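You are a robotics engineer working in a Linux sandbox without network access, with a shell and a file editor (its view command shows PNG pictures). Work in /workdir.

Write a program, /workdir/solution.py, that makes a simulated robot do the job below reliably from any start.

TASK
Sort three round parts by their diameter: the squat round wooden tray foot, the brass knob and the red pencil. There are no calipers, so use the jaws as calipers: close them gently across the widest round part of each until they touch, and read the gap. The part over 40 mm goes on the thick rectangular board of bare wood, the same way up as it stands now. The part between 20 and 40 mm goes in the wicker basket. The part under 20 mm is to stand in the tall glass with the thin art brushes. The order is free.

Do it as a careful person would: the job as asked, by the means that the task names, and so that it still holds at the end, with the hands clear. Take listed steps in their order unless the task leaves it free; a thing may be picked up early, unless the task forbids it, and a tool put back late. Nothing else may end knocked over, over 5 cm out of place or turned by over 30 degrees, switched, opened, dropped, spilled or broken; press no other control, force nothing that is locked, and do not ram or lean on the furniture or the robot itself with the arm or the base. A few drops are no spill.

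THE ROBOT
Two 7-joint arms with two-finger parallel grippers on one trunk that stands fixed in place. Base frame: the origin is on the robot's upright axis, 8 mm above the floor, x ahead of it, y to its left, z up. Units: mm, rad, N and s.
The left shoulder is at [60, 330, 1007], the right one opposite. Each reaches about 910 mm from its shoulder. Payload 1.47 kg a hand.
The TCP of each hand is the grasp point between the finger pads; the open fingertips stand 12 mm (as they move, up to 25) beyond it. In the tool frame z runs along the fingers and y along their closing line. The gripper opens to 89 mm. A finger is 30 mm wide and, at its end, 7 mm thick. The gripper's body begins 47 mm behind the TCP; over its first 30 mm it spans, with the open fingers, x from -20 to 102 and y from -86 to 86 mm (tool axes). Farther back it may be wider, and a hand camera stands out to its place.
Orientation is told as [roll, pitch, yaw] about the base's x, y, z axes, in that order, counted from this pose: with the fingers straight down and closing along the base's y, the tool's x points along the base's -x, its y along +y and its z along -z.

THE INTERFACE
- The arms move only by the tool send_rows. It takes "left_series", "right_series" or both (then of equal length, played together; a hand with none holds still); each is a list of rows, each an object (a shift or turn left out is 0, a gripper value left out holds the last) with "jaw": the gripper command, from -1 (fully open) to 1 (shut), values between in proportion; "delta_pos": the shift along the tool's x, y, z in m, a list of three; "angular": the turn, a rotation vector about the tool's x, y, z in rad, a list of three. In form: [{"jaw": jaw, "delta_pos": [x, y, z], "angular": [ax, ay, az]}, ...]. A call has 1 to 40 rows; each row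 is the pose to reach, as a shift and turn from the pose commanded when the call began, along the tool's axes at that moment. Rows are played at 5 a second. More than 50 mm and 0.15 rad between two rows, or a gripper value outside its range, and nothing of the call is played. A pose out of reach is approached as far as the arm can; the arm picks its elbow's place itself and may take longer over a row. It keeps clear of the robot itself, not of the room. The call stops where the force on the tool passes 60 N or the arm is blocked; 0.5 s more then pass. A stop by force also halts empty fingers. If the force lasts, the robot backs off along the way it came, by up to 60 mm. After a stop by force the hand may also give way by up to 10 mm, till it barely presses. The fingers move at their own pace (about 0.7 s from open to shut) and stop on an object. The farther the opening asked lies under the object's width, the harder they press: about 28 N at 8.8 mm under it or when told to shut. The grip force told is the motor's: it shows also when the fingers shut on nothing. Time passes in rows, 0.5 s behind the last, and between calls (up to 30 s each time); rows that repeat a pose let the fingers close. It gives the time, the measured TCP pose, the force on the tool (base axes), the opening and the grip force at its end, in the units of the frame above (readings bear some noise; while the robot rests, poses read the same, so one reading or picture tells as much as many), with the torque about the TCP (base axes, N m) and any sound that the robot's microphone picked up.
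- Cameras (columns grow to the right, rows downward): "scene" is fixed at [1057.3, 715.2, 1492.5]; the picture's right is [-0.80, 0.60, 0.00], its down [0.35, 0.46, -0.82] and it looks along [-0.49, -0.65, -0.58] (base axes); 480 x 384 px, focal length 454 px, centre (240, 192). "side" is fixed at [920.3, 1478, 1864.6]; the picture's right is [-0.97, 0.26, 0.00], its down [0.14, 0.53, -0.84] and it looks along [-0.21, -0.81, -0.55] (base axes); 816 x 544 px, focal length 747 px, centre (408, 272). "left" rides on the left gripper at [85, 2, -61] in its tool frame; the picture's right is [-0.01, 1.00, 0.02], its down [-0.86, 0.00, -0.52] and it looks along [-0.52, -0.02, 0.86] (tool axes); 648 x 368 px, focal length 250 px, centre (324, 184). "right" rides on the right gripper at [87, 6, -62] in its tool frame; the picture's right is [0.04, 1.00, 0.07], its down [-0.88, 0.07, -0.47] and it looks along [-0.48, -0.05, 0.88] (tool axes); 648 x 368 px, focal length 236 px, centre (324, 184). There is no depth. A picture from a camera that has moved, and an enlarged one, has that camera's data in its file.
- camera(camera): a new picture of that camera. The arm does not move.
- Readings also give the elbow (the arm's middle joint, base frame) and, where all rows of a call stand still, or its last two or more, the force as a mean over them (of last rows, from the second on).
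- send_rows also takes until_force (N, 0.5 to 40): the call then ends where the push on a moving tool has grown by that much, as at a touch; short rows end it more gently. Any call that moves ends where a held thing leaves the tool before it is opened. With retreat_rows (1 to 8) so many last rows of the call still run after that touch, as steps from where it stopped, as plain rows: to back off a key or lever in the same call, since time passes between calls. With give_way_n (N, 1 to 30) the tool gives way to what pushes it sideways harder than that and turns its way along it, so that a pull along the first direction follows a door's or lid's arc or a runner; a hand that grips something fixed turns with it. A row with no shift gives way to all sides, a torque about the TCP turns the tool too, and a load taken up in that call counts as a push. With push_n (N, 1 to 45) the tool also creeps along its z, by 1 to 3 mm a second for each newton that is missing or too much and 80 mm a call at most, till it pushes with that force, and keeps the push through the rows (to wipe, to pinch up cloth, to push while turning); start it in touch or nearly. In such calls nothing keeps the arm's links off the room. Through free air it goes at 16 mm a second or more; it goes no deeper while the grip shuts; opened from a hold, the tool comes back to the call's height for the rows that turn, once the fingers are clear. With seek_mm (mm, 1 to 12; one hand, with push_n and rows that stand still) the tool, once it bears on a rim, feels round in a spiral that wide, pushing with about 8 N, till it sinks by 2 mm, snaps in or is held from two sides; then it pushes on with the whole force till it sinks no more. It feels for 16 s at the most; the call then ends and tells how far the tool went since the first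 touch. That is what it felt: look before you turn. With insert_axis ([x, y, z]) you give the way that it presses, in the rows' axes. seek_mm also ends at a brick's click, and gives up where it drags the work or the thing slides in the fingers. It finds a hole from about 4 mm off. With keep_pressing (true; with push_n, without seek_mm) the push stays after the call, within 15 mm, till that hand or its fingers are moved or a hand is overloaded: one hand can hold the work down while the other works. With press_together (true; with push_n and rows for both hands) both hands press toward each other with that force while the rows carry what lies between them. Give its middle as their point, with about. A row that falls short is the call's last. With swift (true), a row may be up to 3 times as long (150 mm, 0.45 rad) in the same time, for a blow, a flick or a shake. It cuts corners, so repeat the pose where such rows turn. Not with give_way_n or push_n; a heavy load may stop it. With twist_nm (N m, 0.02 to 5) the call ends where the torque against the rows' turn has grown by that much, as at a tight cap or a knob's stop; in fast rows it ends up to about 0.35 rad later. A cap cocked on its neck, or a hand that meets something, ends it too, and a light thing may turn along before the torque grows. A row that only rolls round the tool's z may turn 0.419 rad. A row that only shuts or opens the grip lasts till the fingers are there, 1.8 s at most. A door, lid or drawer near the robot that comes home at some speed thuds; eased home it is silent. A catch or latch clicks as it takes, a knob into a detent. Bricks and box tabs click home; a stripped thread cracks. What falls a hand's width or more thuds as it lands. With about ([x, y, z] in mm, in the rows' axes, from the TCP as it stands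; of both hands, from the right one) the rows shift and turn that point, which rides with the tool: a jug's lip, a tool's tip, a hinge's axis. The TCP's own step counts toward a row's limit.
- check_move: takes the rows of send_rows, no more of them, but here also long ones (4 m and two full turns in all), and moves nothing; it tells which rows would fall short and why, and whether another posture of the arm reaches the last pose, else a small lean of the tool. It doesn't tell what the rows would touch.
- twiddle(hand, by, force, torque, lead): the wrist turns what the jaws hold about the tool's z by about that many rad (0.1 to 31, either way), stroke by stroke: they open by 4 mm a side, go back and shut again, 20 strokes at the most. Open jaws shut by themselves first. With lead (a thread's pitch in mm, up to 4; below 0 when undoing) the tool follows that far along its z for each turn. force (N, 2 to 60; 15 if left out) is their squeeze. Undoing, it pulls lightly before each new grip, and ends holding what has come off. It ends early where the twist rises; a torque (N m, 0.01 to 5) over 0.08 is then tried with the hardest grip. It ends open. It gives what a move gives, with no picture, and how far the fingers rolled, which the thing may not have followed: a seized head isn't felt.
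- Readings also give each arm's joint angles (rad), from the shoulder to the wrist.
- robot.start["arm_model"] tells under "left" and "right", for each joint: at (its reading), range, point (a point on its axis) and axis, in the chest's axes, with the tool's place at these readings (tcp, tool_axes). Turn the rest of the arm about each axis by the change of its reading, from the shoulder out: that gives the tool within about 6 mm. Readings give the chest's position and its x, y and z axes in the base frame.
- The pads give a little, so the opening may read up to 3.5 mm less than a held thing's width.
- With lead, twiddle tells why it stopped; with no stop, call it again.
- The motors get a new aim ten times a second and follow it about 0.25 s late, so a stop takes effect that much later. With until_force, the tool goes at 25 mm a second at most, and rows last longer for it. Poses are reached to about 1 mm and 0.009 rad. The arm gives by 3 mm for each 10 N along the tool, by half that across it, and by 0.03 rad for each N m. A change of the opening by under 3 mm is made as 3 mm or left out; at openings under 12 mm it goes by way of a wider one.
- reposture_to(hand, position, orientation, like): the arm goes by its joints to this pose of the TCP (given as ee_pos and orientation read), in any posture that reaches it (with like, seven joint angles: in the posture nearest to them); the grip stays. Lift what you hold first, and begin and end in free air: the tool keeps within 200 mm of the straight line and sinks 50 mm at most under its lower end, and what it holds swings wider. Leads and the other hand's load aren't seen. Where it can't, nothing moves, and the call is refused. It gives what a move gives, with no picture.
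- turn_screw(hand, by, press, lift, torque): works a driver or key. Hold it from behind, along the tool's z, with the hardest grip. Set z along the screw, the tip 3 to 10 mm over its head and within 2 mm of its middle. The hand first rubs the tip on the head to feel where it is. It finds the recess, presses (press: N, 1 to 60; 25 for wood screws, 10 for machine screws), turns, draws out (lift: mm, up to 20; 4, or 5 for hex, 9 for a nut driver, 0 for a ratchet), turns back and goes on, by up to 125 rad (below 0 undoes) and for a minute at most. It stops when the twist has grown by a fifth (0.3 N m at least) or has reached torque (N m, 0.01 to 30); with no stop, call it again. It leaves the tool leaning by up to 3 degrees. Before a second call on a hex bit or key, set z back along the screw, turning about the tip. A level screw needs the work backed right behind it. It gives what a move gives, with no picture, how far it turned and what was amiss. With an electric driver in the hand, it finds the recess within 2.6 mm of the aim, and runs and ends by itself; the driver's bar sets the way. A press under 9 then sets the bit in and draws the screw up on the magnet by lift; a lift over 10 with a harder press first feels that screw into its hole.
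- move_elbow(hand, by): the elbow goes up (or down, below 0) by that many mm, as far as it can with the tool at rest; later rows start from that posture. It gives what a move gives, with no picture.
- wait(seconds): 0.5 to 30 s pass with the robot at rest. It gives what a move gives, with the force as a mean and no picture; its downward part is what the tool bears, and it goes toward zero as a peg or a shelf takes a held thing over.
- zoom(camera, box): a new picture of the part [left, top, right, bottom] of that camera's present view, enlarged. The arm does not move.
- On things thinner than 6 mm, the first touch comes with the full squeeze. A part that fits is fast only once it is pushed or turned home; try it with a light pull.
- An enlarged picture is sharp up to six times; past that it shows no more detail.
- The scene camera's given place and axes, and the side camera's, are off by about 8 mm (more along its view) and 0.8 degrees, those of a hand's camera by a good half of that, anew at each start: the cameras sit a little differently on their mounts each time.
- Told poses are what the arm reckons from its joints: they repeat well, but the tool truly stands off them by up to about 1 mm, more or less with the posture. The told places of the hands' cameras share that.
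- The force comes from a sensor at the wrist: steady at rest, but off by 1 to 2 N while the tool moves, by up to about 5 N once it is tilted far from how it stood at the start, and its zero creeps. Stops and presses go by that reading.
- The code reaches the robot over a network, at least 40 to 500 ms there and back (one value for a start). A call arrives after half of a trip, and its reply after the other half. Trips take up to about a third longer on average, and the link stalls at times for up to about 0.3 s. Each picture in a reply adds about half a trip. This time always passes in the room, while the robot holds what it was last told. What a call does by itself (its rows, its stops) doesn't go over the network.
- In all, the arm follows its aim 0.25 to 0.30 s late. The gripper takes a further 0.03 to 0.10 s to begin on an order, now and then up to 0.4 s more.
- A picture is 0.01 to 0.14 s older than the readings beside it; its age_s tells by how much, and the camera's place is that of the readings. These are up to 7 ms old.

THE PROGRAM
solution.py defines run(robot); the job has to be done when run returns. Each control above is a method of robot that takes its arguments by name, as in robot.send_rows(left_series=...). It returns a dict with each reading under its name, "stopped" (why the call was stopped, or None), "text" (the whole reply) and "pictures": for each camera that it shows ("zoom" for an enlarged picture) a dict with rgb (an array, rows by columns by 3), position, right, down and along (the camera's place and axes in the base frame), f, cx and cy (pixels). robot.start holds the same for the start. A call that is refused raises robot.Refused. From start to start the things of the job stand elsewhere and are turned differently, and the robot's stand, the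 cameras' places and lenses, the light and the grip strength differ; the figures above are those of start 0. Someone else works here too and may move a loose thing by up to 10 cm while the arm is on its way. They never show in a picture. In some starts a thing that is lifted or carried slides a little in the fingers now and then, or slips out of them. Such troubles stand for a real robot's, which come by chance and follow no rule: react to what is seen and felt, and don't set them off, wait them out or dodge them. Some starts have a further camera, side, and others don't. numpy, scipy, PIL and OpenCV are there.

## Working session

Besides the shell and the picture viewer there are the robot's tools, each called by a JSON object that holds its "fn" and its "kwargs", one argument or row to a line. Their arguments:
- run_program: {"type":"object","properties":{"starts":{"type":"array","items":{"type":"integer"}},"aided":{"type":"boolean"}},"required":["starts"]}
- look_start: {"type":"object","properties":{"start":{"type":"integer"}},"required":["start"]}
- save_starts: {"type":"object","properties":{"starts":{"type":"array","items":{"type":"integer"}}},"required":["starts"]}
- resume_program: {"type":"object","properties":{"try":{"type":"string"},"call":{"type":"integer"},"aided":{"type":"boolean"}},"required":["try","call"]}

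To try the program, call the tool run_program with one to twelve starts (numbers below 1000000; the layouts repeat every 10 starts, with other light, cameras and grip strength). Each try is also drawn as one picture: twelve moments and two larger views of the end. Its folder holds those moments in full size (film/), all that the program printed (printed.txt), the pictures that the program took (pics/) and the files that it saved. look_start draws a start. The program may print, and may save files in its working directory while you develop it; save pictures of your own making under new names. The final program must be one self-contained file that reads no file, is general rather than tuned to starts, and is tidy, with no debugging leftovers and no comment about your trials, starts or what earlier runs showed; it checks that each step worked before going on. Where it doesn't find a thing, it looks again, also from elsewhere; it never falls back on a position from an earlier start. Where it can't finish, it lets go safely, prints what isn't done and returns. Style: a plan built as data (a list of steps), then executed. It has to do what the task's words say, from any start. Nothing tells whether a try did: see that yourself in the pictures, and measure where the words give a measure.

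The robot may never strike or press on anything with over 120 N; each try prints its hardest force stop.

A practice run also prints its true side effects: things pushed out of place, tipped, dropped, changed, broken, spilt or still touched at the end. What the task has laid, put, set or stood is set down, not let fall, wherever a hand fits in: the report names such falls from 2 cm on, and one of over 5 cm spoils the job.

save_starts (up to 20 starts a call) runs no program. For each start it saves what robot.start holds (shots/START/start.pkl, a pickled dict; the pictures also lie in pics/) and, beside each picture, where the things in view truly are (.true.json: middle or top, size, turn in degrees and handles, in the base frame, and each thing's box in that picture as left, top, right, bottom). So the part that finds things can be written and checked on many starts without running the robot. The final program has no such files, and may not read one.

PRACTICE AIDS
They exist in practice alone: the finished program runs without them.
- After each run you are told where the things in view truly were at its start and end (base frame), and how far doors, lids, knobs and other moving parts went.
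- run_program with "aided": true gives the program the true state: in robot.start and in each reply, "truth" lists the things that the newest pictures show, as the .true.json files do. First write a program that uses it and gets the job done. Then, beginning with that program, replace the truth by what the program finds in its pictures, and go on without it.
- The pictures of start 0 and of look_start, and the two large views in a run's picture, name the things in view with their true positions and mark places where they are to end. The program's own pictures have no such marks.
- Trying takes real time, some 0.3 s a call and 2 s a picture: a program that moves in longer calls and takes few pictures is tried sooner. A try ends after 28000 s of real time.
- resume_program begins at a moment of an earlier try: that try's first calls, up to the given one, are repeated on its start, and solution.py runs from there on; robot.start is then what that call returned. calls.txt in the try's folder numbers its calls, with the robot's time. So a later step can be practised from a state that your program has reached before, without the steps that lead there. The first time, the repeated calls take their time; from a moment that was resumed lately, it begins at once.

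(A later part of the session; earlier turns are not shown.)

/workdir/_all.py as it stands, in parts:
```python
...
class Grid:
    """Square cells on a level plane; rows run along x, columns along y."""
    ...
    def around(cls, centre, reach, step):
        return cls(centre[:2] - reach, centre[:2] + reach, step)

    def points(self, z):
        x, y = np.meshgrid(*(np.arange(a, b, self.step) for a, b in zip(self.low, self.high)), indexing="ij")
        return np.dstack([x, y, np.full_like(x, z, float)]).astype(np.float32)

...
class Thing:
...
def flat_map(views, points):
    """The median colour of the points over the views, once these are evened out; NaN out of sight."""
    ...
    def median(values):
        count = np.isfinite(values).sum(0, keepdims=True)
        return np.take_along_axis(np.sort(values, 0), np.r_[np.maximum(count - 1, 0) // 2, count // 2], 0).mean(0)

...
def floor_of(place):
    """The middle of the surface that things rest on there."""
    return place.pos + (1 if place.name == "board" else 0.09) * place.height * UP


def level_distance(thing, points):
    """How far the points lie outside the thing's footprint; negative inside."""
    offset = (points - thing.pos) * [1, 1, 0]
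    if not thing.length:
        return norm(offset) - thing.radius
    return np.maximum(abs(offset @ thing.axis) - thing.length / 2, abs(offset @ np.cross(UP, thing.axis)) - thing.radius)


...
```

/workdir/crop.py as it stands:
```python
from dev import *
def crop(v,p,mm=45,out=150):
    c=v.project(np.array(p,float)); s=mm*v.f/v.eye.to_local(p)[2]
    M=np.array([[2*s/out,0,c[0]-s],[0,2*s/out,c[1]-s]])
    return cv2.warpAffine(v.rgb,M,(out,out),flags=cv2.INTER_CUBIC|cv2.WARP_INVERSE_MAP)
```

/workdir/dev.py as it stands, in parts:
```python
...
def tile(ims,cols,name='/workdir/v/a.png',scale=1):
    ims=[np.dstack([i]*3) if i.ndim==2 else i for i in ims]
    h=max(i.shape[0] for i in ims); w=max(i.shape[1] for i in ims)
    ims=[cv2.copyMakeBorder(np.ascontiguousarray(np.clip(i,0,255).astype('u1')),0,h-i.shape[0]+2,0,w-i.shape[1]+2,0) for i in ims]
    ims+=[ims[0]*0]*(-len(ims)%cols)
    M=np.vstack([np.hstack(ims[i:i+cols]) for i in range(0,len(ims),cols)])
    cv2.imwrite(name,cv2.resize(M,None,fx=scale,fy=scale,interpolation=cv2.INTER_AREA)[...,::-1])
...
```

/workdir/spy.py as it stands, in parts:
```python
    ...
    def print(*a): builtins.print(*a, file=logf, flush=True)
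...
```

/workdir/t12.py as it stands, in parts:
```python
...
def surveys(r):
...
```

```bash
cd /workdir && cat src/g_plan.py
```

```text
# ---------------------------------------------------------------- planning grips and ways

HOVER = 80.0  # how far above a grip the hand takes its last look
LIFT = 35.0  # how far a part is raised before it is carried
ALOFT = 310.0  # how high above the bench an empty hand travels
MARGIN = 18.0  # room kept round the hand and its load on the way


def place_for(diameter):
    """The sorting rule."""
    return "board" if diameter > 40 else "basket" if diameter >= 20 else "glass"


@dataclass
class Grip:
    """A way to take a part, with the hand's pose once the jaws are shut on it."""
    hand: str
    part: Thing
    pose: Pose
    tilt: float
    opening: float  # of the jaws as they come down
    gap: float  # between the fingertips and what the part rests on
    spine: np.ndarray  # in the tool frame: the far and the near end of a level line through the part
    cost: float

    @property
    def girth(self):
        """How far the part stands out from its spine."""
        return self.part.height / 2

    def follow(self, part):
        """Shift and turn the grip to where the part is now seen."""
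        spin = turn((part.yaw - self.part.yaw) * UP)
        self.pose = Pose(part.pos + spin @ (self.pose.pos - self.part.pos), spin @ self.pose.axes)
        self.part = replace(self.part, pos=part.pos, yaw=part.yaw)

    def is_like(self, other):
        return self.hand == other.hand and norm(self.pose.pos - other.pose.pos) < 30 and norm(self.pose.turn_to(other.pose)) < 0.6

    def clearance(self, pose, obstacles):
        return segment_distance(obstacles, *pose.to_base(self.spine)).min(initial=100) - self.girth


@dataclass
class Drop:
    """A way to set a part down: the hand's pose as the part lands, and from how far above it comes."""
    pose: Pose
    rise: float
    cost: float
    short: float = 0.0  # by how much the hand has to stop above that pose

    @property
    def above(self):
        return self.pose.shifted(self.rise * UP)


@dataclass
class Errand:
    """A grip, the way to just above it, and the place that the part can be brought to with it."""
    grip: Grip
    way: list
    target: Thing
    cost: float


def shortfall(value, wanted):
    """A cost that grows from 0, at the wanted value, to 1 at none."""
    return max(0.0, 1 - value / wanted) ** 2


def twist_cost(twist):
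    return 0.03 * twist ** 2 + 1.5 * shortfall(np.pi - abs(twist), 0.7)


def cheapest_first(options):
    return sorted(options, key=lambda option: option.cost)


def pinch_pose(spot, floor, axes, width, inset):
    """The pose with the pads' lowest corner at the floor height and the spot so far inside their lower side."""
    depth = (spot[2] - floor - inset * abs(axes[2, 0])) / axes[2, 2]
    return Pose(spot - axes @ (np.sign(axes[2, 0]) * (inset - 16), 0, fingertip(width) + depth), axes)


def round_grips(hand, part):
    """Level jaws across the widest part, from all sides; leaning the hand adds reach or keeps it off tall things."""
    widest, centre, width = part.top - 0.55 * part.radius * UP, (part.pos + part.top) / 2, 2 * part.radius
    for tilt, azimuth in itertools.product(np.radians([-24, -12, 0, 12, 22, 32, 42, 55]), np.radians(np.arange(0, 360, 15))):
        pose = pinch_pose(widest, part.pos[2] + 2, tool_axes(azimuth, tilt), width, max(16 - 12 * abs(tilt), 8.5))
        half = max(part.radius - part.height / 2, 1) * heading(azimuth)
        yield Grip(hand, part, pose, tilt, width + 18, 2, pose.to_local([centre + half, centre - half]),
                   1.5 * (tilt - 0.08) ** 2)


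def pencil_grips(hand, part):
    """At an end, the hand leaning along the pencil, to hang it into the glass; in the middle, only to shift it."""
    centre = part.pos + part.radius * UP
    for sense, margin in ((1, 0.1 * part.length), (-1, POINT_SHARE * part.length + 8)):
        half = sense * part.length / 2 * part.axis
        end = centre - half + margin * unit(half)
        for spot, degrees in ((end, 25), (end, 35), (end, 43), (end, 50), (centre, 15), (centre, 40)):
            tilt = np.radians(degrees)
            pose = pinch_pose(spot, part.pos[2], tool_axes(bearing(half), tilt), 8, 2.5)
            yield Grip(hand, part, pose, tilt, 26.0, 0, pose.to_local([centre + half, centre - half]),
                       0.15 * (sense < 0) + 2 * (tilt - 0.7) ** 2)


def level_drops(arm, grip, target, obstacles):
    """Set the part down as it stood: near the middle of the board or basket, or on a spot of the bench."""
    middle = floor_of(target) + grip.girth * UP
    nearer = unit((arm.shoulder - middle) * [1, 1, 0])
    azimuths = target.yaw + np.radians(np.arange(0, 360, 180 if grip.part.length else 15))
    for off, azimuth in itertools.product((0, 20), azimuths):
        axes = tool_axes(azimuth, grip.tilt)
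        pose = Pose(middle + off * nearer - axes @ grip.spine.mean(0), axes)
        drop = Drop(pose, 130 if target.name == "basket" else LIFT, off / 100)
        reach = min(arm.spare_reach(pose), arm.spare_reach(drop.above))
        if reach > 8 and (room := arm.clearance(pose, grip.opening, obstacles)) > 8:
            drop.cost += (shortfall(room, 30) + shortfall(reach, 60)
                          + 0.05 * abs(arm.twist(pose) - arm.twist(grip.pose)) + twist_cost(arm.twist(pose)))
            yield drop


def glass_drops(arm, grip, glass, obstacles):
    """Stand the pencil upright in the free half of the glass, with the hand clear of the rim and the brushes."""
    near, floor = obstacles[level_distance(glass, obstacles) < 40], floor_of(glass)
    spots = np.vstack([ring(floor, radius, 5) for radius in (0, 4, 8, 12)])
    rooms = norm((spots[:, None] - near)[..., :2]).min(1) - grip.part.radius
    near = near[near[:, 2] > glass.top[2] - 25]
    for azimuth in np.radians(np.arange(-180, 180, 10)):
        axes = tool_axes(azimuth, grip.tilt - np.pi / 2)
        best = np.argmax(np.minimum(rooms, 13) + 0.5 * (spots - floor) @ axes[:, 2])
        drop = Drop(Pose(spots[best] - axes @ grip.spine[0], axes), glass.top[2] + 30 - floor[2], 0)
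        reach = min(arm.spare_reach(drop.pose), arm.spare_reach(drop.above))
        if reach < 8 or rooms[best] < 3 or drop.pose.pos[2] < glass.top[2]:
            continue
        descent = min(hand_clearance(drop.pose.shifted(up * UP), 16, near) for up in (40, 70, 100))
        for short in (0, 6, 11, 16):
            room = min(descent, hand_clearance(drop.pose.shifted(short * UP), 16, near))
            if room > 2:
                yield replace(drop, short=short, cost=3 * shortfall(room, 10) + 0.5 * (short / 15) ** 2 + shortfall(reach, 50)
                              + twist_cost(arm.twist(drop.pose))
                              + 0.08 * abs(arm.twist(drop.pose) - arm.twist(grip.pose)))


class Planner:
    """Chooses grips, set-down poses and the ways between them."""

    def __init__(self, rig, scene):
        self.rig, self.scene = rig, scene
        self.failed_grips = []

    def grips(self, part):
        """The possible grips of either hand on the part, best first."""
        solids, options = self.scene.obstacles(part.name, "clutter"), []
        solids = solids[(solids[:, 2] > part.pos[2] + 3) & (norm(solids - part.pos) < 450)]
        for hand, arm in self.rig.arms.items():
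            for grip in (pencil_grips if part.length else round_grips)(hand, part):
                poses = (grip.pose, grip.pose.shifted(HOVER * UP))
                reach = min(map(arm.spare_reach, poses))
                if reach > 8 and (room := min(arm.clearance(pose, grip.opening, solids) for pose in poses)) > 3:
                    grip.cost += (3 * shortfall(room, 25) + shortfall(reach, 50) + twist_cost(arm.twist(grip.pose))
                                  + 2 * shortfall(hand_clearance(grip.pose, grip.opening, self.scene.clutter), 12)
                                  + 0.7 * sum(map(grip.is_like, self.failed_grips)))
                    options.append(grip)
        return cheapest_first(options)

    def drops(self, grip, target):
        """The possible ways to set the gripped part down there, best first."""
        obstacles = self.scene.obstacles(grip.part.name, "clutter", *{target.name} & {"board"})
        options = glass_drops if target.name == "glass" else level_drops
        return cheapest_first(options(self.rig.arms[grip.hand], grip, target, obstacles))

    def pairings(self, part, target):
        """Cost, grip and drop of the likely ways to bring the part there, best first."""
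        options, hopeless = [], set()
        for grip in self.grips(part):
            if len(options) > 45 and grip.cost > min(option[0] for option in options):
                break
            if (grip.hand, grip.tilt) not in hopeless:
                drops = self.drops(grip, target)
                options += [(grip.cost + drop.cost, grip, drop) for drop in drops[:12:4]]
                if not drops and not part.length:
                    hopeless.add((grip.hand, grip.tilt))
        return sorted(options, key=lambda option: option[0])

    def risk(self, poses, grip):
        """Long ways cost more, and so do those from which a part would fall far, off the bench or onto other things."""
        total, obstacles = 0.005 * len(poses), self.scene.obstacles(grip and grip.part.name)[::3, :2]
        for spine in (pose.to_base(grip.spine) for pose in poses if grip):
            scatter = 15 + 0.35 * (spine[:, 2].mean() - self.scene.z)
            edge, other = self.scene.inset(spine.mean(0)), segment_distance(obstacles, *spine[:, :2]).min()
            total += scatter / 5000 + 0.1 * shortfall(edge, 2 * scatter) + 0.02 * shortfall(other, 2 * scatter)
        return total

    def route(self, hand, start, end, opening, grip=None):
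        """The least risky clear way between two poses, or None: high up for an empty hand, low with a load."""
        arm, z = self.rig.arms[hand], self.scene.z
        groups = (self.scene.obstacles(grip and grip.part.name, "clutter"), self.scene.clutter)

        def room(pose):
            """From the things of the job, from whatever else lies about, and from the bench."""
            near = [min(arm.clearance(pose, opening, group), grip.clearance(pose, group) if grip else 40) for group in groups]
            return np.r_[near, pose.to_base(grip.spine)[:, 2].min() - grip.girth - z if grip else 40]

        ends = [(pose.pos, np.minimum(room(pose), 0.6 * room(pose)) - 1) for pose in (start, end)]

        def clear(pose, share=1.0):
            """Near the ends the way may be as tight as these are, but it never touches a thing of the job."""
            wanted = np.min([free + norm((pose.pos - pos) * [0.2, 0.2, 0.03]) for pos, free in ends], 0)
            return (room(pose) >= np.clip(wanted, [1.5, -np.inf, -np.inf], share * MARGIN)).all()

        def lowest(pose):
            levels = z + (60 if grip else ALOFT) + np.array([0, 20, 45, 80, 120, 170, 230, 300, 370, 440])
            return next((level for level in levels if clear(arm.drawn_in(pose.at_height(level)))), levels[-1])

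        def arches(detour):
            """Over the obstacles with ramps, and over them all at one height."""
            stations = arm.swing(start, end, detour)
            needs = ndimage.maximum_filter1d([start.pos[2], *map(lowest, stations[1:-1]), end.pos[2]], 3)
            index = np.arange(len(needs))
            ramps = (needs - 45 * abs(index - index[:, None])).max(1)
            ramps = np.minimum(np.maximum.accumulate(ramps), np.maximum.accumulate(ramps[::-1])[::-1])
            for heights in (ramps, np.full_like(needs, needs.max())):
                path = [pose.at_height(height) for pose, height in zip(stations, heights)] + [end]
                yield [*map(arm.drawn_in, densify(start, path, 32, 0.21)[:-1]), end]

        paths = [path for detour in (0, 50, -50, 110, -110, 170, -170)[:7 if grip else 3] for path in arches(detour)]
        return next((path for path in sorted(paths, key=lambda path: self.risk(path, grip))
                     if all(clear(pose, 0.7) for pose in densify(start, path, 17))), None)

    def way_to(self, hand, end, opening=None, grip=None):
        """A clear way from where the hand is, or None."""
        return self.route(hand, self.rig.pose(hand), end, opening or self.rig.opening(hand), grip)

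    def climb(self, hand):
        """A way up for the empty hand: first straight off what it stood round, then edging away from what is near."""
        arm, opening, obstacles = self.rig.arms[hand], self.rig.opening(hand), self.scene.obstacles(*PARTS, "clutter")
        path = [arm.drawn_in(self.rig.pose(hand).shifted(LIFT * UP))]
        while path[-1].pos[2] < self.scene.z + ALOFT:
            steps = (arm.drawn_in(path[-1].shifted(25 * UP + aside)) for aside in (0, *6 * AROUND[::6]))
            path.append(max(steps, key=lambda step: min(arm.clearance(step, opening, obstacles), MARGIN)))
        return path

    def direct(self, part, target):
        """The best errand that brings the part there in one go, or None."""
        errands = []
        for cost, grip, drop in self.pairings(part, target)[:45]:
            if len(errands) == 3 or any(errand.cost < cost for errand in errands):
                break
            if any(grip.is_like(errand.grip) for errand in errands):
                continue
            onward = self.route(grip.hand, grip.pose.shifted(LIFT * UP), drop.above, 2 * part.radius, grip)
            way = onward and self.way_to(grip.hand, grip.pose.shifted(HOVER * UP), grip.opening)
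            if way and self.rig.reaches(grip.hand, [*way, grip.pose], [*onward, drop.pose]):
                errands.append(Errand(grip, way, target, cost + 0.5 * self.risk(onward, grip)))
        return min(errands, key=lambda errand: errand.cost, default=None)

    def errand(self, part, target):
        """The errand to the target or, where that is awkward, to a spot of the bench from which it is easy."""
        direct = self.direct(part, target)
        limit = direct.cost - 1.5 if direct else np.inf
        stops = []
        for spot in self.scene.free_spots(part) if limit > 1.5 else ():
            onward = self.pairings(replace(part, pos=spot.pos, yaw=spot.yaw), target)
            stops += [(cost + shortfall(spot.radius, 70), spot) for cost, _, _ in onward[:1]]
        for cost, spot in sorted(stops, key=lambda stop: stop[0])[:6]:
            relay = cost < limit and self.direct(part, spot)
            if relay and cost + relay.cost < limit:
                return relay
        if not direct:
            raise Failure(f"no hand has a clear way to bring the {part.name} to the {target.name}")
        return direct

    def delivery(self, grip, *targets):
        """The best drop at the first of the targets that the held part can be brought to, and the way to above it."""
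        for target in targets:
            options = []
            for drop in self.drops(grip, target)[:30]:
                if len(options) < 3 and all(norm(drop.pose.turn_to(other.pose)) > 0.45 for other, _ in options):
                    way = self.way_to(grip.hand, drop.above, grip=grip)
                    if way and self.rig.reaches(grip.hand, [*way, drop.pose]):
                        options.append((drop, way))
            if options:
                return min(options, key=lambda option: option[0].cost + 0.5 * self.risk(option[1], grip))
        raise Failure(f"there is no clear way to set the {grip.part.name} down")
```

```bash
cd /workdir && cat src/h_job.py; cat spy.py; cat t12.py; cat dev.py; cat ed.py
```

```text
# ---------------------------------------------------------------- the steps of the job

# Viewpoints: for each hand the camera's place, the spot on the bench that it looks at, and its azimuth.
USUAL_TOUR = [
    {"left": ((430, 220, 1260), (680, 150), 0), "right": ((430, -200, 1260), (680, -150), 0)},
    {"left": ((620, 400, 1250), (650, 250), 0.3), "right": ((600, -90, 1270), (640, -60), 0.6)},
    {"left": ((720, 220, 1270), (680, 200), 0), "right": ((720, -220, 1270), (680, -200), 0)},
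    {"left": ((600, 70, 1270), (640, 60), -0.6), "right": ((620, -420, 1250), (650, -280), -0.3)},
]
SECOND_TOUR = [
    {"left": ((520, 260, 1230), (600, 220), 0), "right": ((520, -260, 1230), (600, -220), 0)},
    {"left": ((700, 520, 1240), (720, 440), 0.3), "right": ((730, -40, 1230), (730, 20), 0.5)},
    {"left": ((800, 300, 1230), (780, 260), 0), "right": ((800, -300, 1230), (780, -260), 0)},
    {"left": ((730, 40, 1230), (730, -20), -0.5), "right": ((700, -520, 1240), (720, -440), -0.3)},
]


# Elbow up and wrist in the middle of its range, with the upper arm leaning back or forward.
LEANING_BACK, LEANING_FORWARD = [0, -0.6, 0, 1.7, 0, 1, 0], [-0.8, 0.6, 0.5, 1.5, 0, 1, 0]


def lookout_pose(hand):
    return Pose(np.array([440.0, SIDE[hand] * 300, 1200]), tool_axes(0, 0.52))


def rest_pose(hand):
    return Pose(np.array([600.0, SIDE[hand] * 560, 1200]), tool_axes(0, 0.52))


class Job:
    """The steps of the job. Each checks its own outcome and raises Failure if that is amiss."""

    def __init__(self, robot):
        self.rig, self.scene = Rig(robot), Scene()
        self.planner = Planner(self.rig, self.scene)
        self.calibrated = self.shut = False
        self.diameters, self.doubts = {}, set()
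        self.errand = self.drop = None

    @property
    def grip(self):
        return self.errand.grip

    @property
    def hand(self):
        return self.grip.hand

    @property
    def pose(self):
        return self.rig.pose(self.hand)

    def is_sorted(self, name):
        part = self.scene.things.get(name)
        return bool(part) and name in self.diameters and self.scene.place_of(part) == place_for(self.diameters[name])

    def holding(self):
        return self.shut and self.rig.opening(self.hand) > 2

    def seen(self, name):
        if name not in self.scene.things:
            raise Failure(f"the {name} is nowhere to be seen")
        return self.scene.things[name]

    def expect(self, fine, doubt):
        """Break off on a doubt. One picture can mislead, so the same doubt right after a fresh survey is overruled."""
        if fine:
            self.doubts.discard(doubt)
        elif doubt not in self.doubts:
            self.doubts.add(doubt)
            raise Failure(doubt)

    def travel(self, way, shift=40.0, **options):
        if stop := self.rig.move({self.hand: way}, shift, **options):
            raise Failure(stop)
        if norm(self.pose.pos - way[-1].pos) > 8 or norm(self.pose.turn_to(way[-1])) > 0.05:
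            raise Failure(f"the {self.hand} hand did not get to its pose")

    def tour(self, stops):
        views = []
        for stop in stops:
            poses = {hand: [self.rig.aiming(hand, eye, (*spot, self.scene.z), azimuth)]
                     for hand, (eye, spot, azimuth) in stop.items()}
            if stopped := self.rig.move(poses):
                raise Failure(stopped)
            views += [self.rig.look(hand) for hand in HANDS]
        return views

    def survey(self, _):
        """Find everything afresh; what is missing is looked for again from other places."""
        for hand in HANDS:
            self.rig.reposture(hand, lookout_pose(hand), LEANING_BACK)
        scene, views = self.scene, self.tour(USUAL_TOUR)
        if not self.calibrated:
            self.rig.mounts = calibrate(views + list(self.rig.first_views.values()))
            scene.z, self.calibrated = bench_height(views), True
        scene.things = {}
        scene.complete(views, PLACES)
        scene.look_into_glass(views)
        if scene.complete(views):
            more = self.tour(SECOND_TOUR)
            if scene.complete(more):
                scene.complete(views + more)
        scene.look_into_glass(views)
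        scene.chart(views)
        for hand in HANDS:
            self.rig.reposture(hand, rest_pose(hand), LEANING_FORWARD)

    def approach(self, name):
        """Bring the hand that suits the part's likely place to just above the part."""
        part = self.seen(name)
        self.errand = self.planner.errand(part, self.seen(place_for(self.diameters.get(name, 2 * part.radius))))
        self.rig.set_jaws(self.hand, self.grip.opening)
        self.travel(self.errand.way)

    def straddle(self, name):
        """Look once more, then lower the open jaws round the part until the fingertips feel what it rests on."""
        grip = self.grip
        part = sight_again(grip.part, self.rig.look(self.hand))
        self.expect(part, f"the {name} is not to be seen where it was")
        if part:
            grip.follow(part)
        leeway = grip.gap + (fingertip(2 * grip.part.radius) - fingertip(grip.opening)) * np.cos(grip.tilt)
        touching = grip.pose.shifted(-leeway * UP)
        self.travel([touching.shifted(up * UP) for up in (45, 7)], 5, until_force=4)
        if not self.rig.move({self.hand: [touching.shifted(-9 * UP)]}, 0.7, until_force=2.5):
            if self.scene.inset(grip.pose.pos) > 10:
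                raise Failure(f"nothing was felt under the {name}")
            leeway += 6  # this end of the part stands out over the bench's edge
        if leeway > 0.5:
            self.travel([self.pose.shifted(leeway * UP)])

    def gauge(self, name):
        """Use the jaws as calipers; the reading decides where the part goes."""
        if name in self.diameters:
            return
        looks = 2 * self.grip.part.radius
        gap = self.rig.close_to_touch(self.hand, looks)
        self.expect(abs(gap - looks) < 2 + 0.2 * looks and place_for(gap) == place_for(looks),
                    f"the jaws do not seem to be across the widest part of the {name}")
        self.diameters[name] = gap
        print(f"The {name} gauges {gap:.1f} mm, so it goes to the {place_for(gap)}.")
        if self.errand.target.name != "bench":
            self.errand.target = self.seen(place_for(gap))

    def lift(self, name):
        self.shut = True
        self.rig.set_jaws(self.hand, self.diameters[name] + 4.5, 0)
        self.travel([self.pose.shifted(LIFT * UP)], 10)
        if not self.holding():
            raise Failure(f"the {name} did not come up with the hand")

    def carry(self, name):
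        """Bring the part to above its place, and see that this is still there."""
        target = self.errand.target
        drop, way = self.planner.delivery(self.grip, target)
        self.travel(way, 25)
        self.drop = drop
        if target.name == "glass":
            self.check_over_glass()
        elif target.name != "bench":
            self.expect(sight_again(target, self.rig.look(self.hand)), f"the {target.name} is not to be seen where it was")
        if not self.holding():
            raise Failure(f"the {name} is no longer in the hand")

    def check_over_glass(self):
        """The holding hand's camera shows how the pencil hangs; only the other one's shows the glass under it."""
        watcher, glass = OTHER[self.hand], self.errand.target
        self.expect(shaft_runs_out(self.rig.look(self.hand), *self.pose.to_base(self.grip.spine)),
                    "the pencil has shifted in the fingers")
        eye = rest_pose(watcher).to_base((85, 0, -60))
        self.rig.move({watcher: [self.rig.aiming(watcher, eye, glass.top, -0.6 * SIDE[watcher])]})
        view = self.rig.zoom(self.rig.look(watcher), glass.top, 150)
        dbg("watch", red_in_glass([view], glass) / self.scene.red_of_brushes)
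        self.expect(red_in_glass([view], glass) > 0.2 * self.scene.red_of_brushes or sight_again(glass, view),
                    "the glass is not to be seen where it was")

    def set_down(self, name):
        """Lower the part until it lands, or as far as the hand fits, and let go."""
        drop = self.drop
        self.travel([drop.pose.shifted(max(drop.short, 18) * UP)], 4, until_force=3)
        landed = self.rig.move({self.hand: [drop.pose.shifted((drop.short or -9) * UP)]}, 0.9, until_force=2)
        if not landed and not drop.short:
            raise Failure(f"the {name} did not land")
        self.release()

    def release(self):
        if self.holding():
            self.rig.set_jaws(self.hand, self.rig.opening(self.hand) + 10)
        self.shut = False

    def put_aside(self, name):
        """Note the grip that failed, and set a part that is still in the hand down on the nearest free spot."""
        if self.errand:
            self.planner.failed_grips.append(self.grip)
        if self.holding() and self.drop:
            above, self.drop = self.drop.above, None
            self.travel([above], 8)
        if self.holding():
            part = self.grip.part
            spots = [Thing("bench", part.pos, 0, 0, yaw=part.yaw), *self.scene.free_spots(part)]
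            drop, way = self.planner.delivery(self.grip, *sorted(spots, key=lambda spot: norm(spot.pos - self.pose.pos)))
            self.travel(way, 25)
            self.drop = drop
            self.set_down(name)

    def withdraw(self, _):
        """Take the empty hand up and back to its resting place."""
        if self.errand:
            self.rig.move({self.hand: self.planner.climb(self.hand)}, 15)
            way = self.planner.way_to(self.hand, rest_pose(self.hand))
            if not way:
                raise Failure(f"the {self.hand} hand has no clear way back")
            self.travel(way)
            self.rig.set_jaws(self.hand, FULL_OPENING)
        self.errand, self.drop, self.shut = None, None, False

    def report(self, name):
        part = self.scene.things.get(name)
        print(f"The {name} is now at the {self.scene.place_of(part)}." if part else f"The {name} is not to be seen.")

    def give_up(self, _):
        """Lower a part that is still in the hand until it touches whatever is below, and let go."""
        if self.holding() and self.rig.move({self.hand: [self.pose.at_height(self.scene.z)]}, 3, until_force=2):
            self.release()
            self.rig.move({self.hand: self.planner.climb(self.hand)}, 15)


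# ---------------------------------------------------------------- the plan

HANDLING = (Job.approach, Job.straddle, Job.gauge, Job.lift, Job.carry, Job.set_down)
CHECKING = (Job.withdraw, Job.survey, Job.report)
ROUNDS = 6


@dataclass
class Step:
    action: Callable
    part: str = None
    retries: int = 2


def execute(job, plan):
    """Run the steps in order; gives whether the job can go on.

    Trouble in handling a part ends that attempt, which leaves the part to the next round. Other steps are repeated.
    """
    while plan:
        step, *plan = plan
        try:
            step.action(job, step.part)
        except Exception as trouble:
            print(f"Trouble at step '{step.action.__name__}': {trouble}")
            if step.action in HANDLING:
                plan = [Step(Job.put_aside, step.part), *itertools.dropwhile(lambda s: s.action in HANDLING, plan)]
            elif step.retries:
                plan.insert(0, replace(step, retries=step.retries - 1))
            else:
                return False
    return True


def run(robot):
    job = Job(robot)
    plan, unsorted = [Step(Job.survey)], PARTS
    for _ in range(ROUNDS):
        plan += [Step(action, part) for part in unsorted for action in HANDLING + CHECKING]
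        can_go_on = execute(job, plan)
        plan, unsorted = [], [part for part in PARTS if not job.is_sorted(part)]
        if not can_go_on or not unsorted:
            break
    execute(job, [Step(Job.give_up)])
    print(f"Not done: sorting the {' and the '.join(unsorted)}." if unsorted else "All three parts are sorted.")


_run = run
INJECT = __INJECT__


def run(robot):
    import pickle, traceback, builtins, zlib, time
    np.set_printoptions(precision=1, suppress=True, linewidth=200)
    shots = []
    logf = open('log.txt', 'w')
    def print(*a): builtins.print(*a, file=logf, flush=True)
    def both(*a):
        print(*a)
        s = " ".join(map(str, a))
        if not s.startswith("The "): builtins.print(s.replace("Trouble at step ", "").split("; the comm")[0])
    globals()['print'] = both; globals()['dbg'] = print
    rng = np.random.default_rng(zlib.crc32(robot.start["pictures"]["scene"]["rgb"].tobytes()))
    _init = View.__init__

    def init(self, picture, hand, tool, opening, mount=np.zeros(6)):
        _init(self, picture, hand, tool, opening, mount)
        shots.append(dict(picture=dict(picture), hand=hand, tool=(tool.pos, tool.axes), opening=opening, mount=mount, truth=Spy.truth, call=Spy.n, step=Spy.step))
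        print("    view", len(shots) - 1, hand)
    View.__init__ = init

    def wrapstep(step):
        f = getattr(Job, step)
        def g(self, *a):
            Spy.step = (step, *a); Spy.job = self; t0 = time.process_time()
            print("STEP", step, *a)
            try:
                return f(self, *a)
            except Exception as e:
                if not isinstance(e, Failure): print(traceback.format_exc()); builtins.print("EXC")
                raise
            finally:
                if step == "survey":
                    print("  cpu %.0f z %.0f" % (time.process_time() - t0, self.scene.z), *["\n  %s %s r%.1f h%.1f L%.0f y%.0f s%.2f" % (n, t.pos, t.radius, t.height, t.length, np.degrees(t.yaw), t.score) for n, t in self.scene.things.items()])
                    Spy.scenes.append((len(shots), self.scene.z, {n: vars(t).copy() for n, t in self.scene.things.items()}))
                if step == "approach" and self.errand:
                    print("  cpu %.0f" % (time.process_time() - t0), self.hand, self.errand.target.name, "cost %.2f tilt %.0f" % (self.errand.cost, np.degrees(self.grip.tilt)))
                if step == "lift" and self.errand:
                    Spy.grips.append((len(shots), self.grip.spine.copy(), self.grip.tilt, vars(self.grip.part).copy()))
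        g.__name__ = step
        setattr(Job, step, g)
        return g
    for group in ("HANDLING", "CHECKING"): globals()[group] = tuple(wrapstep(f.__name__) for f in globals()[group])
    wrapstep("put_aside"); wrapstep("give_up")

    class Spy:
        n = 0
        truth = step = job = None
        texts, scenes, grips, done = [], [], [], set()
        start, Refused = robot.start, robot.Refused

        def __getattr__(self, name):
            def call(**k):
                Spy.n += 1
                key = Spy.job and Spy.job.errand and Spy.job.hand + "_series"
                if name == "send_rows" and Spy.step and Spy.step[0] == "carry" and Spy.step[1] in INJECT and Spy.step[1] not in Spy.done and len(k.get(key, [])) > 6:
                    Spy.done.add(Spy.step[1])
                    rows = k[key]; at = int(rng.uniform(0.25, 1) * (len(rows) - 2)); rows = [dict(r) for r in rows[:at + 3]]
                    rows[at]["jaw"] = 1 - 2 * (Spy.job.rig.opening(Spy.job.hand) + 8) / 88.7
                    robot.send_rows(**{key: rows}); Spy.n += 1
                    r = dict(robot.send_rows(**{key: [{"jaw": 1}] * 2}), stopped="INJECTED slip: the held thing left the tool")
                else:
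                    r = getattr(robot, name)(**k)
                if name == "check_move":
                    if "every row" not in r["text"]: print("   ", Spy.n, "check", r["text"][:300])
                elif name in ("camera", "zoom"):
                    Spy.truth = r.get("truth")
                else:
                    for h in HANDS:
                        if h + "_series" in k or k.get("hand") == h or name == "wait":
                            print("   ", Spy.n, name[:4], h[0], len(k.get(h + "_series", [])), "t%.0f" % r["time"], np.array(r[h + "_ee_pos"]), "F", np.array(r[h + "_ft_force"]), "w", r[h + "_width"], "g", r[h + "_gripper_force"], "q", np.array(r[h + "_joint angles"]), r["stopped"] or "", *[l for l in r["text"].splitlines() if "sound" in l or "heard" in l])
                    Spy.texts.append((Spy.n, r["text"]))
                return r
            return call
    try:
        _run(Spy())
    except Exception:
        both(traceback.format_exc()[-500:])
    pickle.dump(dict(shots=shots, texts=Spy.texts, start=robot.start, scenes=Spy.scenes, grips=Spy.grips), open("shots.pkl", "wb"))
from crop import *
def surveys(r):
    V,P=shots(r); out=[]
    for n,z,th in P['scenes']:
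        i=n
        while P['shots'][i-1]['step']==P['shots'][n-1]['step'] and P['shots'][i-1]['step'] and n-i<16: i-=1
        vs=V[i:i+8]; tr={}
        for v in V[:n]: tr.update(v.truth)
        out.append((vs,Scene(z,{k:Thing(**t) for k,t in th.items()}),tr))
    return out
if __name__=='__main__':
    ims=[]
    for r in sys.argv[1:]:
        vs,sc,tr=surveys(r)[-1]
        ims+=[crop(v,sc.things['glass'].top-25*UP,75,170) for v in vs]
    tile(ims,8)
import pickle,glob,re,time,sys
def build(upto='z'):
    return ''.join(open(f).read() for f in sorted(glob.glob('/workdir/src/*.py')) if f.split('/')[-1][0]<=upto)
exec(compile(build(),'/workdir/_all.py','exec')); open('/workdir/_all.py','w').write(build())
STARTS=sorted(int(re.findall(r's(\d+)\.pkl',f)[0]) for f in glob.glob('/workdir/data/s*.pkl'))
SHORT={'wooden tray foot':'foot','sample board':'board','spare drawer knob':'knob','wicker basket':'basket','pencil':'pencil','tall glass':'glass'}
def load(s,cal=False):
    P=pickle.load(open(f'/workdir/data/s{s}.pkl','rb'))
    V=[View(v,v['hand'],Pose(*v['pose']),88.7) for v in P['views']]
    T={SHORT[t['name']]:t for t in P['truth'] if t['name'] in SHORT}
    T['brush']=[t for t in P['truth'] if 'brush' in t['name']]
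    T['z']=T['board']['foot_top_z'][0]
    T['zooms']={SHORT[k]:View(v,'left',Pose(*v['pose']),88.7) for k,v in P['zooms'].items()}
    T['start']=P['start']
    if cal:
        m,z=pickle.load(open(f'/workdir/data/cal{s}.pkl','rb'))
        for v in V+list(T['zooms'].values()): v.correct(m[v.hand])
        T['zest']=z
    return V,T
def tile(ims,cols,name='/workdir/v/a.png',scale=1):
    ims=[np.dstack([i]*3) if i.ndim==2 else i for i in ims]
    h=max(i.shape[0] for i in ims); w=max(i.shape[1] for i in ims)
    ims=[cv2.copyMakeBorder(np.ascontiguousarray(np.clip(i,0,255).astype('u1')),0,h-i.shape[0]+2,0,w-i.shape[1]+2,0) for i in ims]
    ims+=[ims[0]*0]*(-len(ims)%cols)
    M=np.vstack([np.hstack(ims[i:i+cols]) for i in range(0,len(ims),cols)])
    cv2.imwrite(name,cv2.resize(M,None,fx=scale,fy=scale,interpolation=cv2.INTER_AREA)[...,::-1])
def col(t): return np.exp(t)-16
np.set_printoptions(precision=2,suppress=True,linewidth=200)
def rundir(r): return '/workdir/runs/'+r if '_' in r else sorted(glob.glob('/workdir/runs/*_start%s'%r[1:]))[-1]
def shots(r):
    P=pickle.load(open(rundir(r)+'/shots.pkl','rb')); S=P['shots']; last={s['hand']:s['mount'] for s in S}
    V=[]
    for s in S:
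        v=View(s['picture'],s['hand'],Pose(*s['tool']),s['opening'],last[s['hand']]); v.call=s['call']; v.opening=s['opening']
        tr=s['truth'] or []; tr=tr if isinstance(tr,list) else tr['things']
        v.truth={SHORT[t['name']]:t for t in tr if t['name'] in SHORT}; V.append(v)
    return V,P
dbg=lambda *a:None
def sub(name,*pairs):
    import glob
    p=glob.glob('/workdir/src/%s_*.py'%name)[0] if len(name)==1 else '/workdir/'+name; s=open(p).read()
    for a,b in zip(pairs[::2],pairs[1::2]):
        if isinstance(a,tuple):
            i=s.index(a[0]); j=s.index(a[1],i) if a[1] else len(s); s=s[:i]+b+s[j:]
        else:
            assert s.count(a)==1,(s.count(a),a); s=s.replace(a,b)
    open(p,'w').write(s)
```

```bash
cd /workdir && ls runs | tr '\n' ' ' && cat > t17.py <<'EOF'
from t12 import *
def gold_map(views, grid, z):
    tone = np.nan_to_num(flat_map(views, grid.points(z + 15)), nan=0)
    return tone
ims=[]
for r,idx in [('012_start34',1),('012_start34',2),('012_start35',1),('012_start35',2),('012_start37',2),('012_start38',2),('012_start41',2),('012_start49',2),('011_start44',-1),('011_start44',2)]:
    S=surveys(r)
    if idx>=len(S): continue
    vs,sc,tr=S[idx]
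    k=tr['knob']; 
    p=np.array(k.get('middle',k.get('top')),float)
    z=sc.z
    if 'basket' in sc.things and level_distance(sc.things['basket'],p)<0: z=floor_of(sc.things['basket'])[2]
    g=Grid.around(p,120,1.6)
    t=gold_map(vs,g,z)
    y=(t[...,1]-t[...,2])-0.5*(t[...,0]-t[...,1])
    y2=(t[...,1]-t[...,2])-1.0*(t[...,0]-t[...,1])
    ims+=[col(t),128+600*(y-np.median(y)),128+600*(y2-np.median(y2))]
    print(r,idx,p,z)
tile(ims,6,scale=1.5)
EOF
python t17.py
```

```text
002_start0 003_start0 003_start4 004_start1 004_start10 004_start11 004_start12 004_start13 004_start2 004_start3 004_start5 004_start6 004_start7 004_start8 004_start9 005_start14 005_start15 005_start16 005_start17 005_start18 005_start19 005_start20 005_start22 005_start25 005_start28 006_start0 007_start1 007_start10 007_start11 007_start12 007_start2 007_start3 007_start4 007_start5 007_start6 007_start7 007_start8 007_start9 008_start13 008_start14 008_start15 008_start16 008_start17 008_start18 009_start30 009_start31 009_start32 009_start33 009_start34 009_start35 009_start36 009_start37 009_start38 009_start39 010_start10 010_start33 010_start34 010_start35 011_start31 011_start34 011_start40 011_start41 011_start42 011_start43 011_start44 011_start45 011_start46 011_start47 011_start48 011_start49 012_start34 012_start35 012_start37 012_start38 012_start41 012_start49 Traceback (most recent call last):
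  File "/workdir/t17.py", line 14, in <module>
    g=Grid.around(p,120,1.6)
  File "/workdir/_all.py", line 119, in around
    return cls(centre[:2] - reach, centre[:2] + reach, step)
               ~~~~~~^^^^
IndexError: too many indices for array: array is 0-dimensional, but 1 were indexed
```

View /workdir/v/a.png

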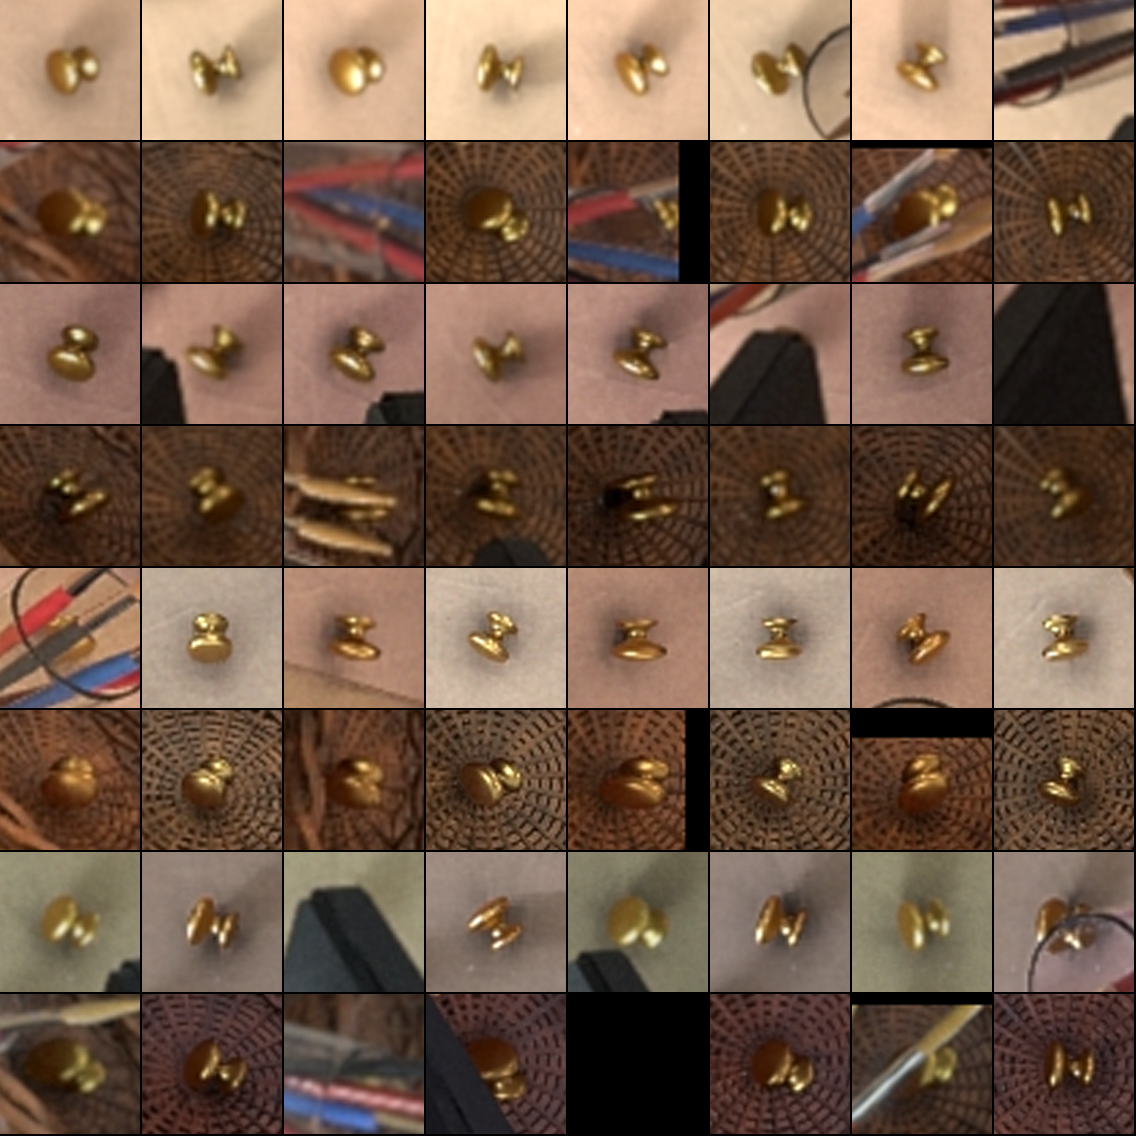

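```bash
cd /workdir && python - <<'EOF'
from t12 import *
S=surveys('012_start34'); print(S[1][2]['knob'])
EOF
cat t16.py
```

```text
{'name': 'spare drawer knob', 'centre': [637.0, 83.0, 810.0], 'size': [32.0, 32.0, 26.0], 'yaw': 168.0, 'tilt': 79, 'foot_top_z': [789.0, 831.0]}
from t12 import *
vs,sc,tr=surveys('012_start49')[1]; sc.chart(vs); print('clutter nearest knob',norm(sc.clutter-(np.array(tr['knob']['centre'])+35*UP)).min())
class F: pass
for r in sorted(d.split('/')[-1] for d in glob.glob('runs/009_*')+glob.glob('runs/011_*')):
    V,P=shots(r); vs,sc,tr=surveys(r)[0]; sc.chart(vs); ob=np.vstack([surface(sc.things['glass']),sc.brushes])
    f=F(); f.start=P['start']; rig=Rig(f); out=[]
    for n,t in P['texts']:
        rig.reading={l.split(': ')[0]:eval(l.split(': ')[1]) for l in t.splitlines() if re.match('(left|right)_',l)}
        for h in HANDS:
            p=rig.pose(h); a=rig.arms[h]; w=a.wrist(p); e=np.array(rig.reading[h+'_elbow'])
            back, span = unit(a.shoulder - w), norm(a.shoulder - w)
            along = np.clip((span ** 2 + FOREARM ** 2 - UPPER_ARM ** 2) / (2 * span * FOREARM), -1, 1)
            em = w + FOREARM * (along * back + np.sqrt(1 - along ** 2) * unit(UP - back[2] * back))
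            out.append((segment_distance(ob,w,e).min()-52,segment_distance(ob,w,em).min()-52,e[2],em[2],n,min(e[2],w[2])-52-sc.z))
    out=np.array(out); print(r,'min real/model/elbow z/model z',out[out[:,0].argmin()].round(),'lowest elbow',out[out[:,2].argmin()].round())
```

```bash
cd /workdir && sed -i "s/k.get('middle',k.get('top'))/k['centre']/" t17.py && python t17.py
```

```text
012_start34 1 [637.  83. 810.] 796.0
012_start34 2 [ 694. -367.  817.] 803.7565764347058
012_start35 1 [621.   3. 803.] 790.0
012_start37 2 [ 672. -305.  802.] 788.3291971335278
012_start38 2 [ 727. -364.  803.] 790.0915136603367
012_start41 2 [ 612. -419.  819.] 803.019697019877
012_start49 2 [ 633. -459.  806.] 794.3146328001774
011_start44 -1 [ 697. -366.  816.] 803.7318827407686
011_start44 2 [680.  65. 809.] 796.0
```

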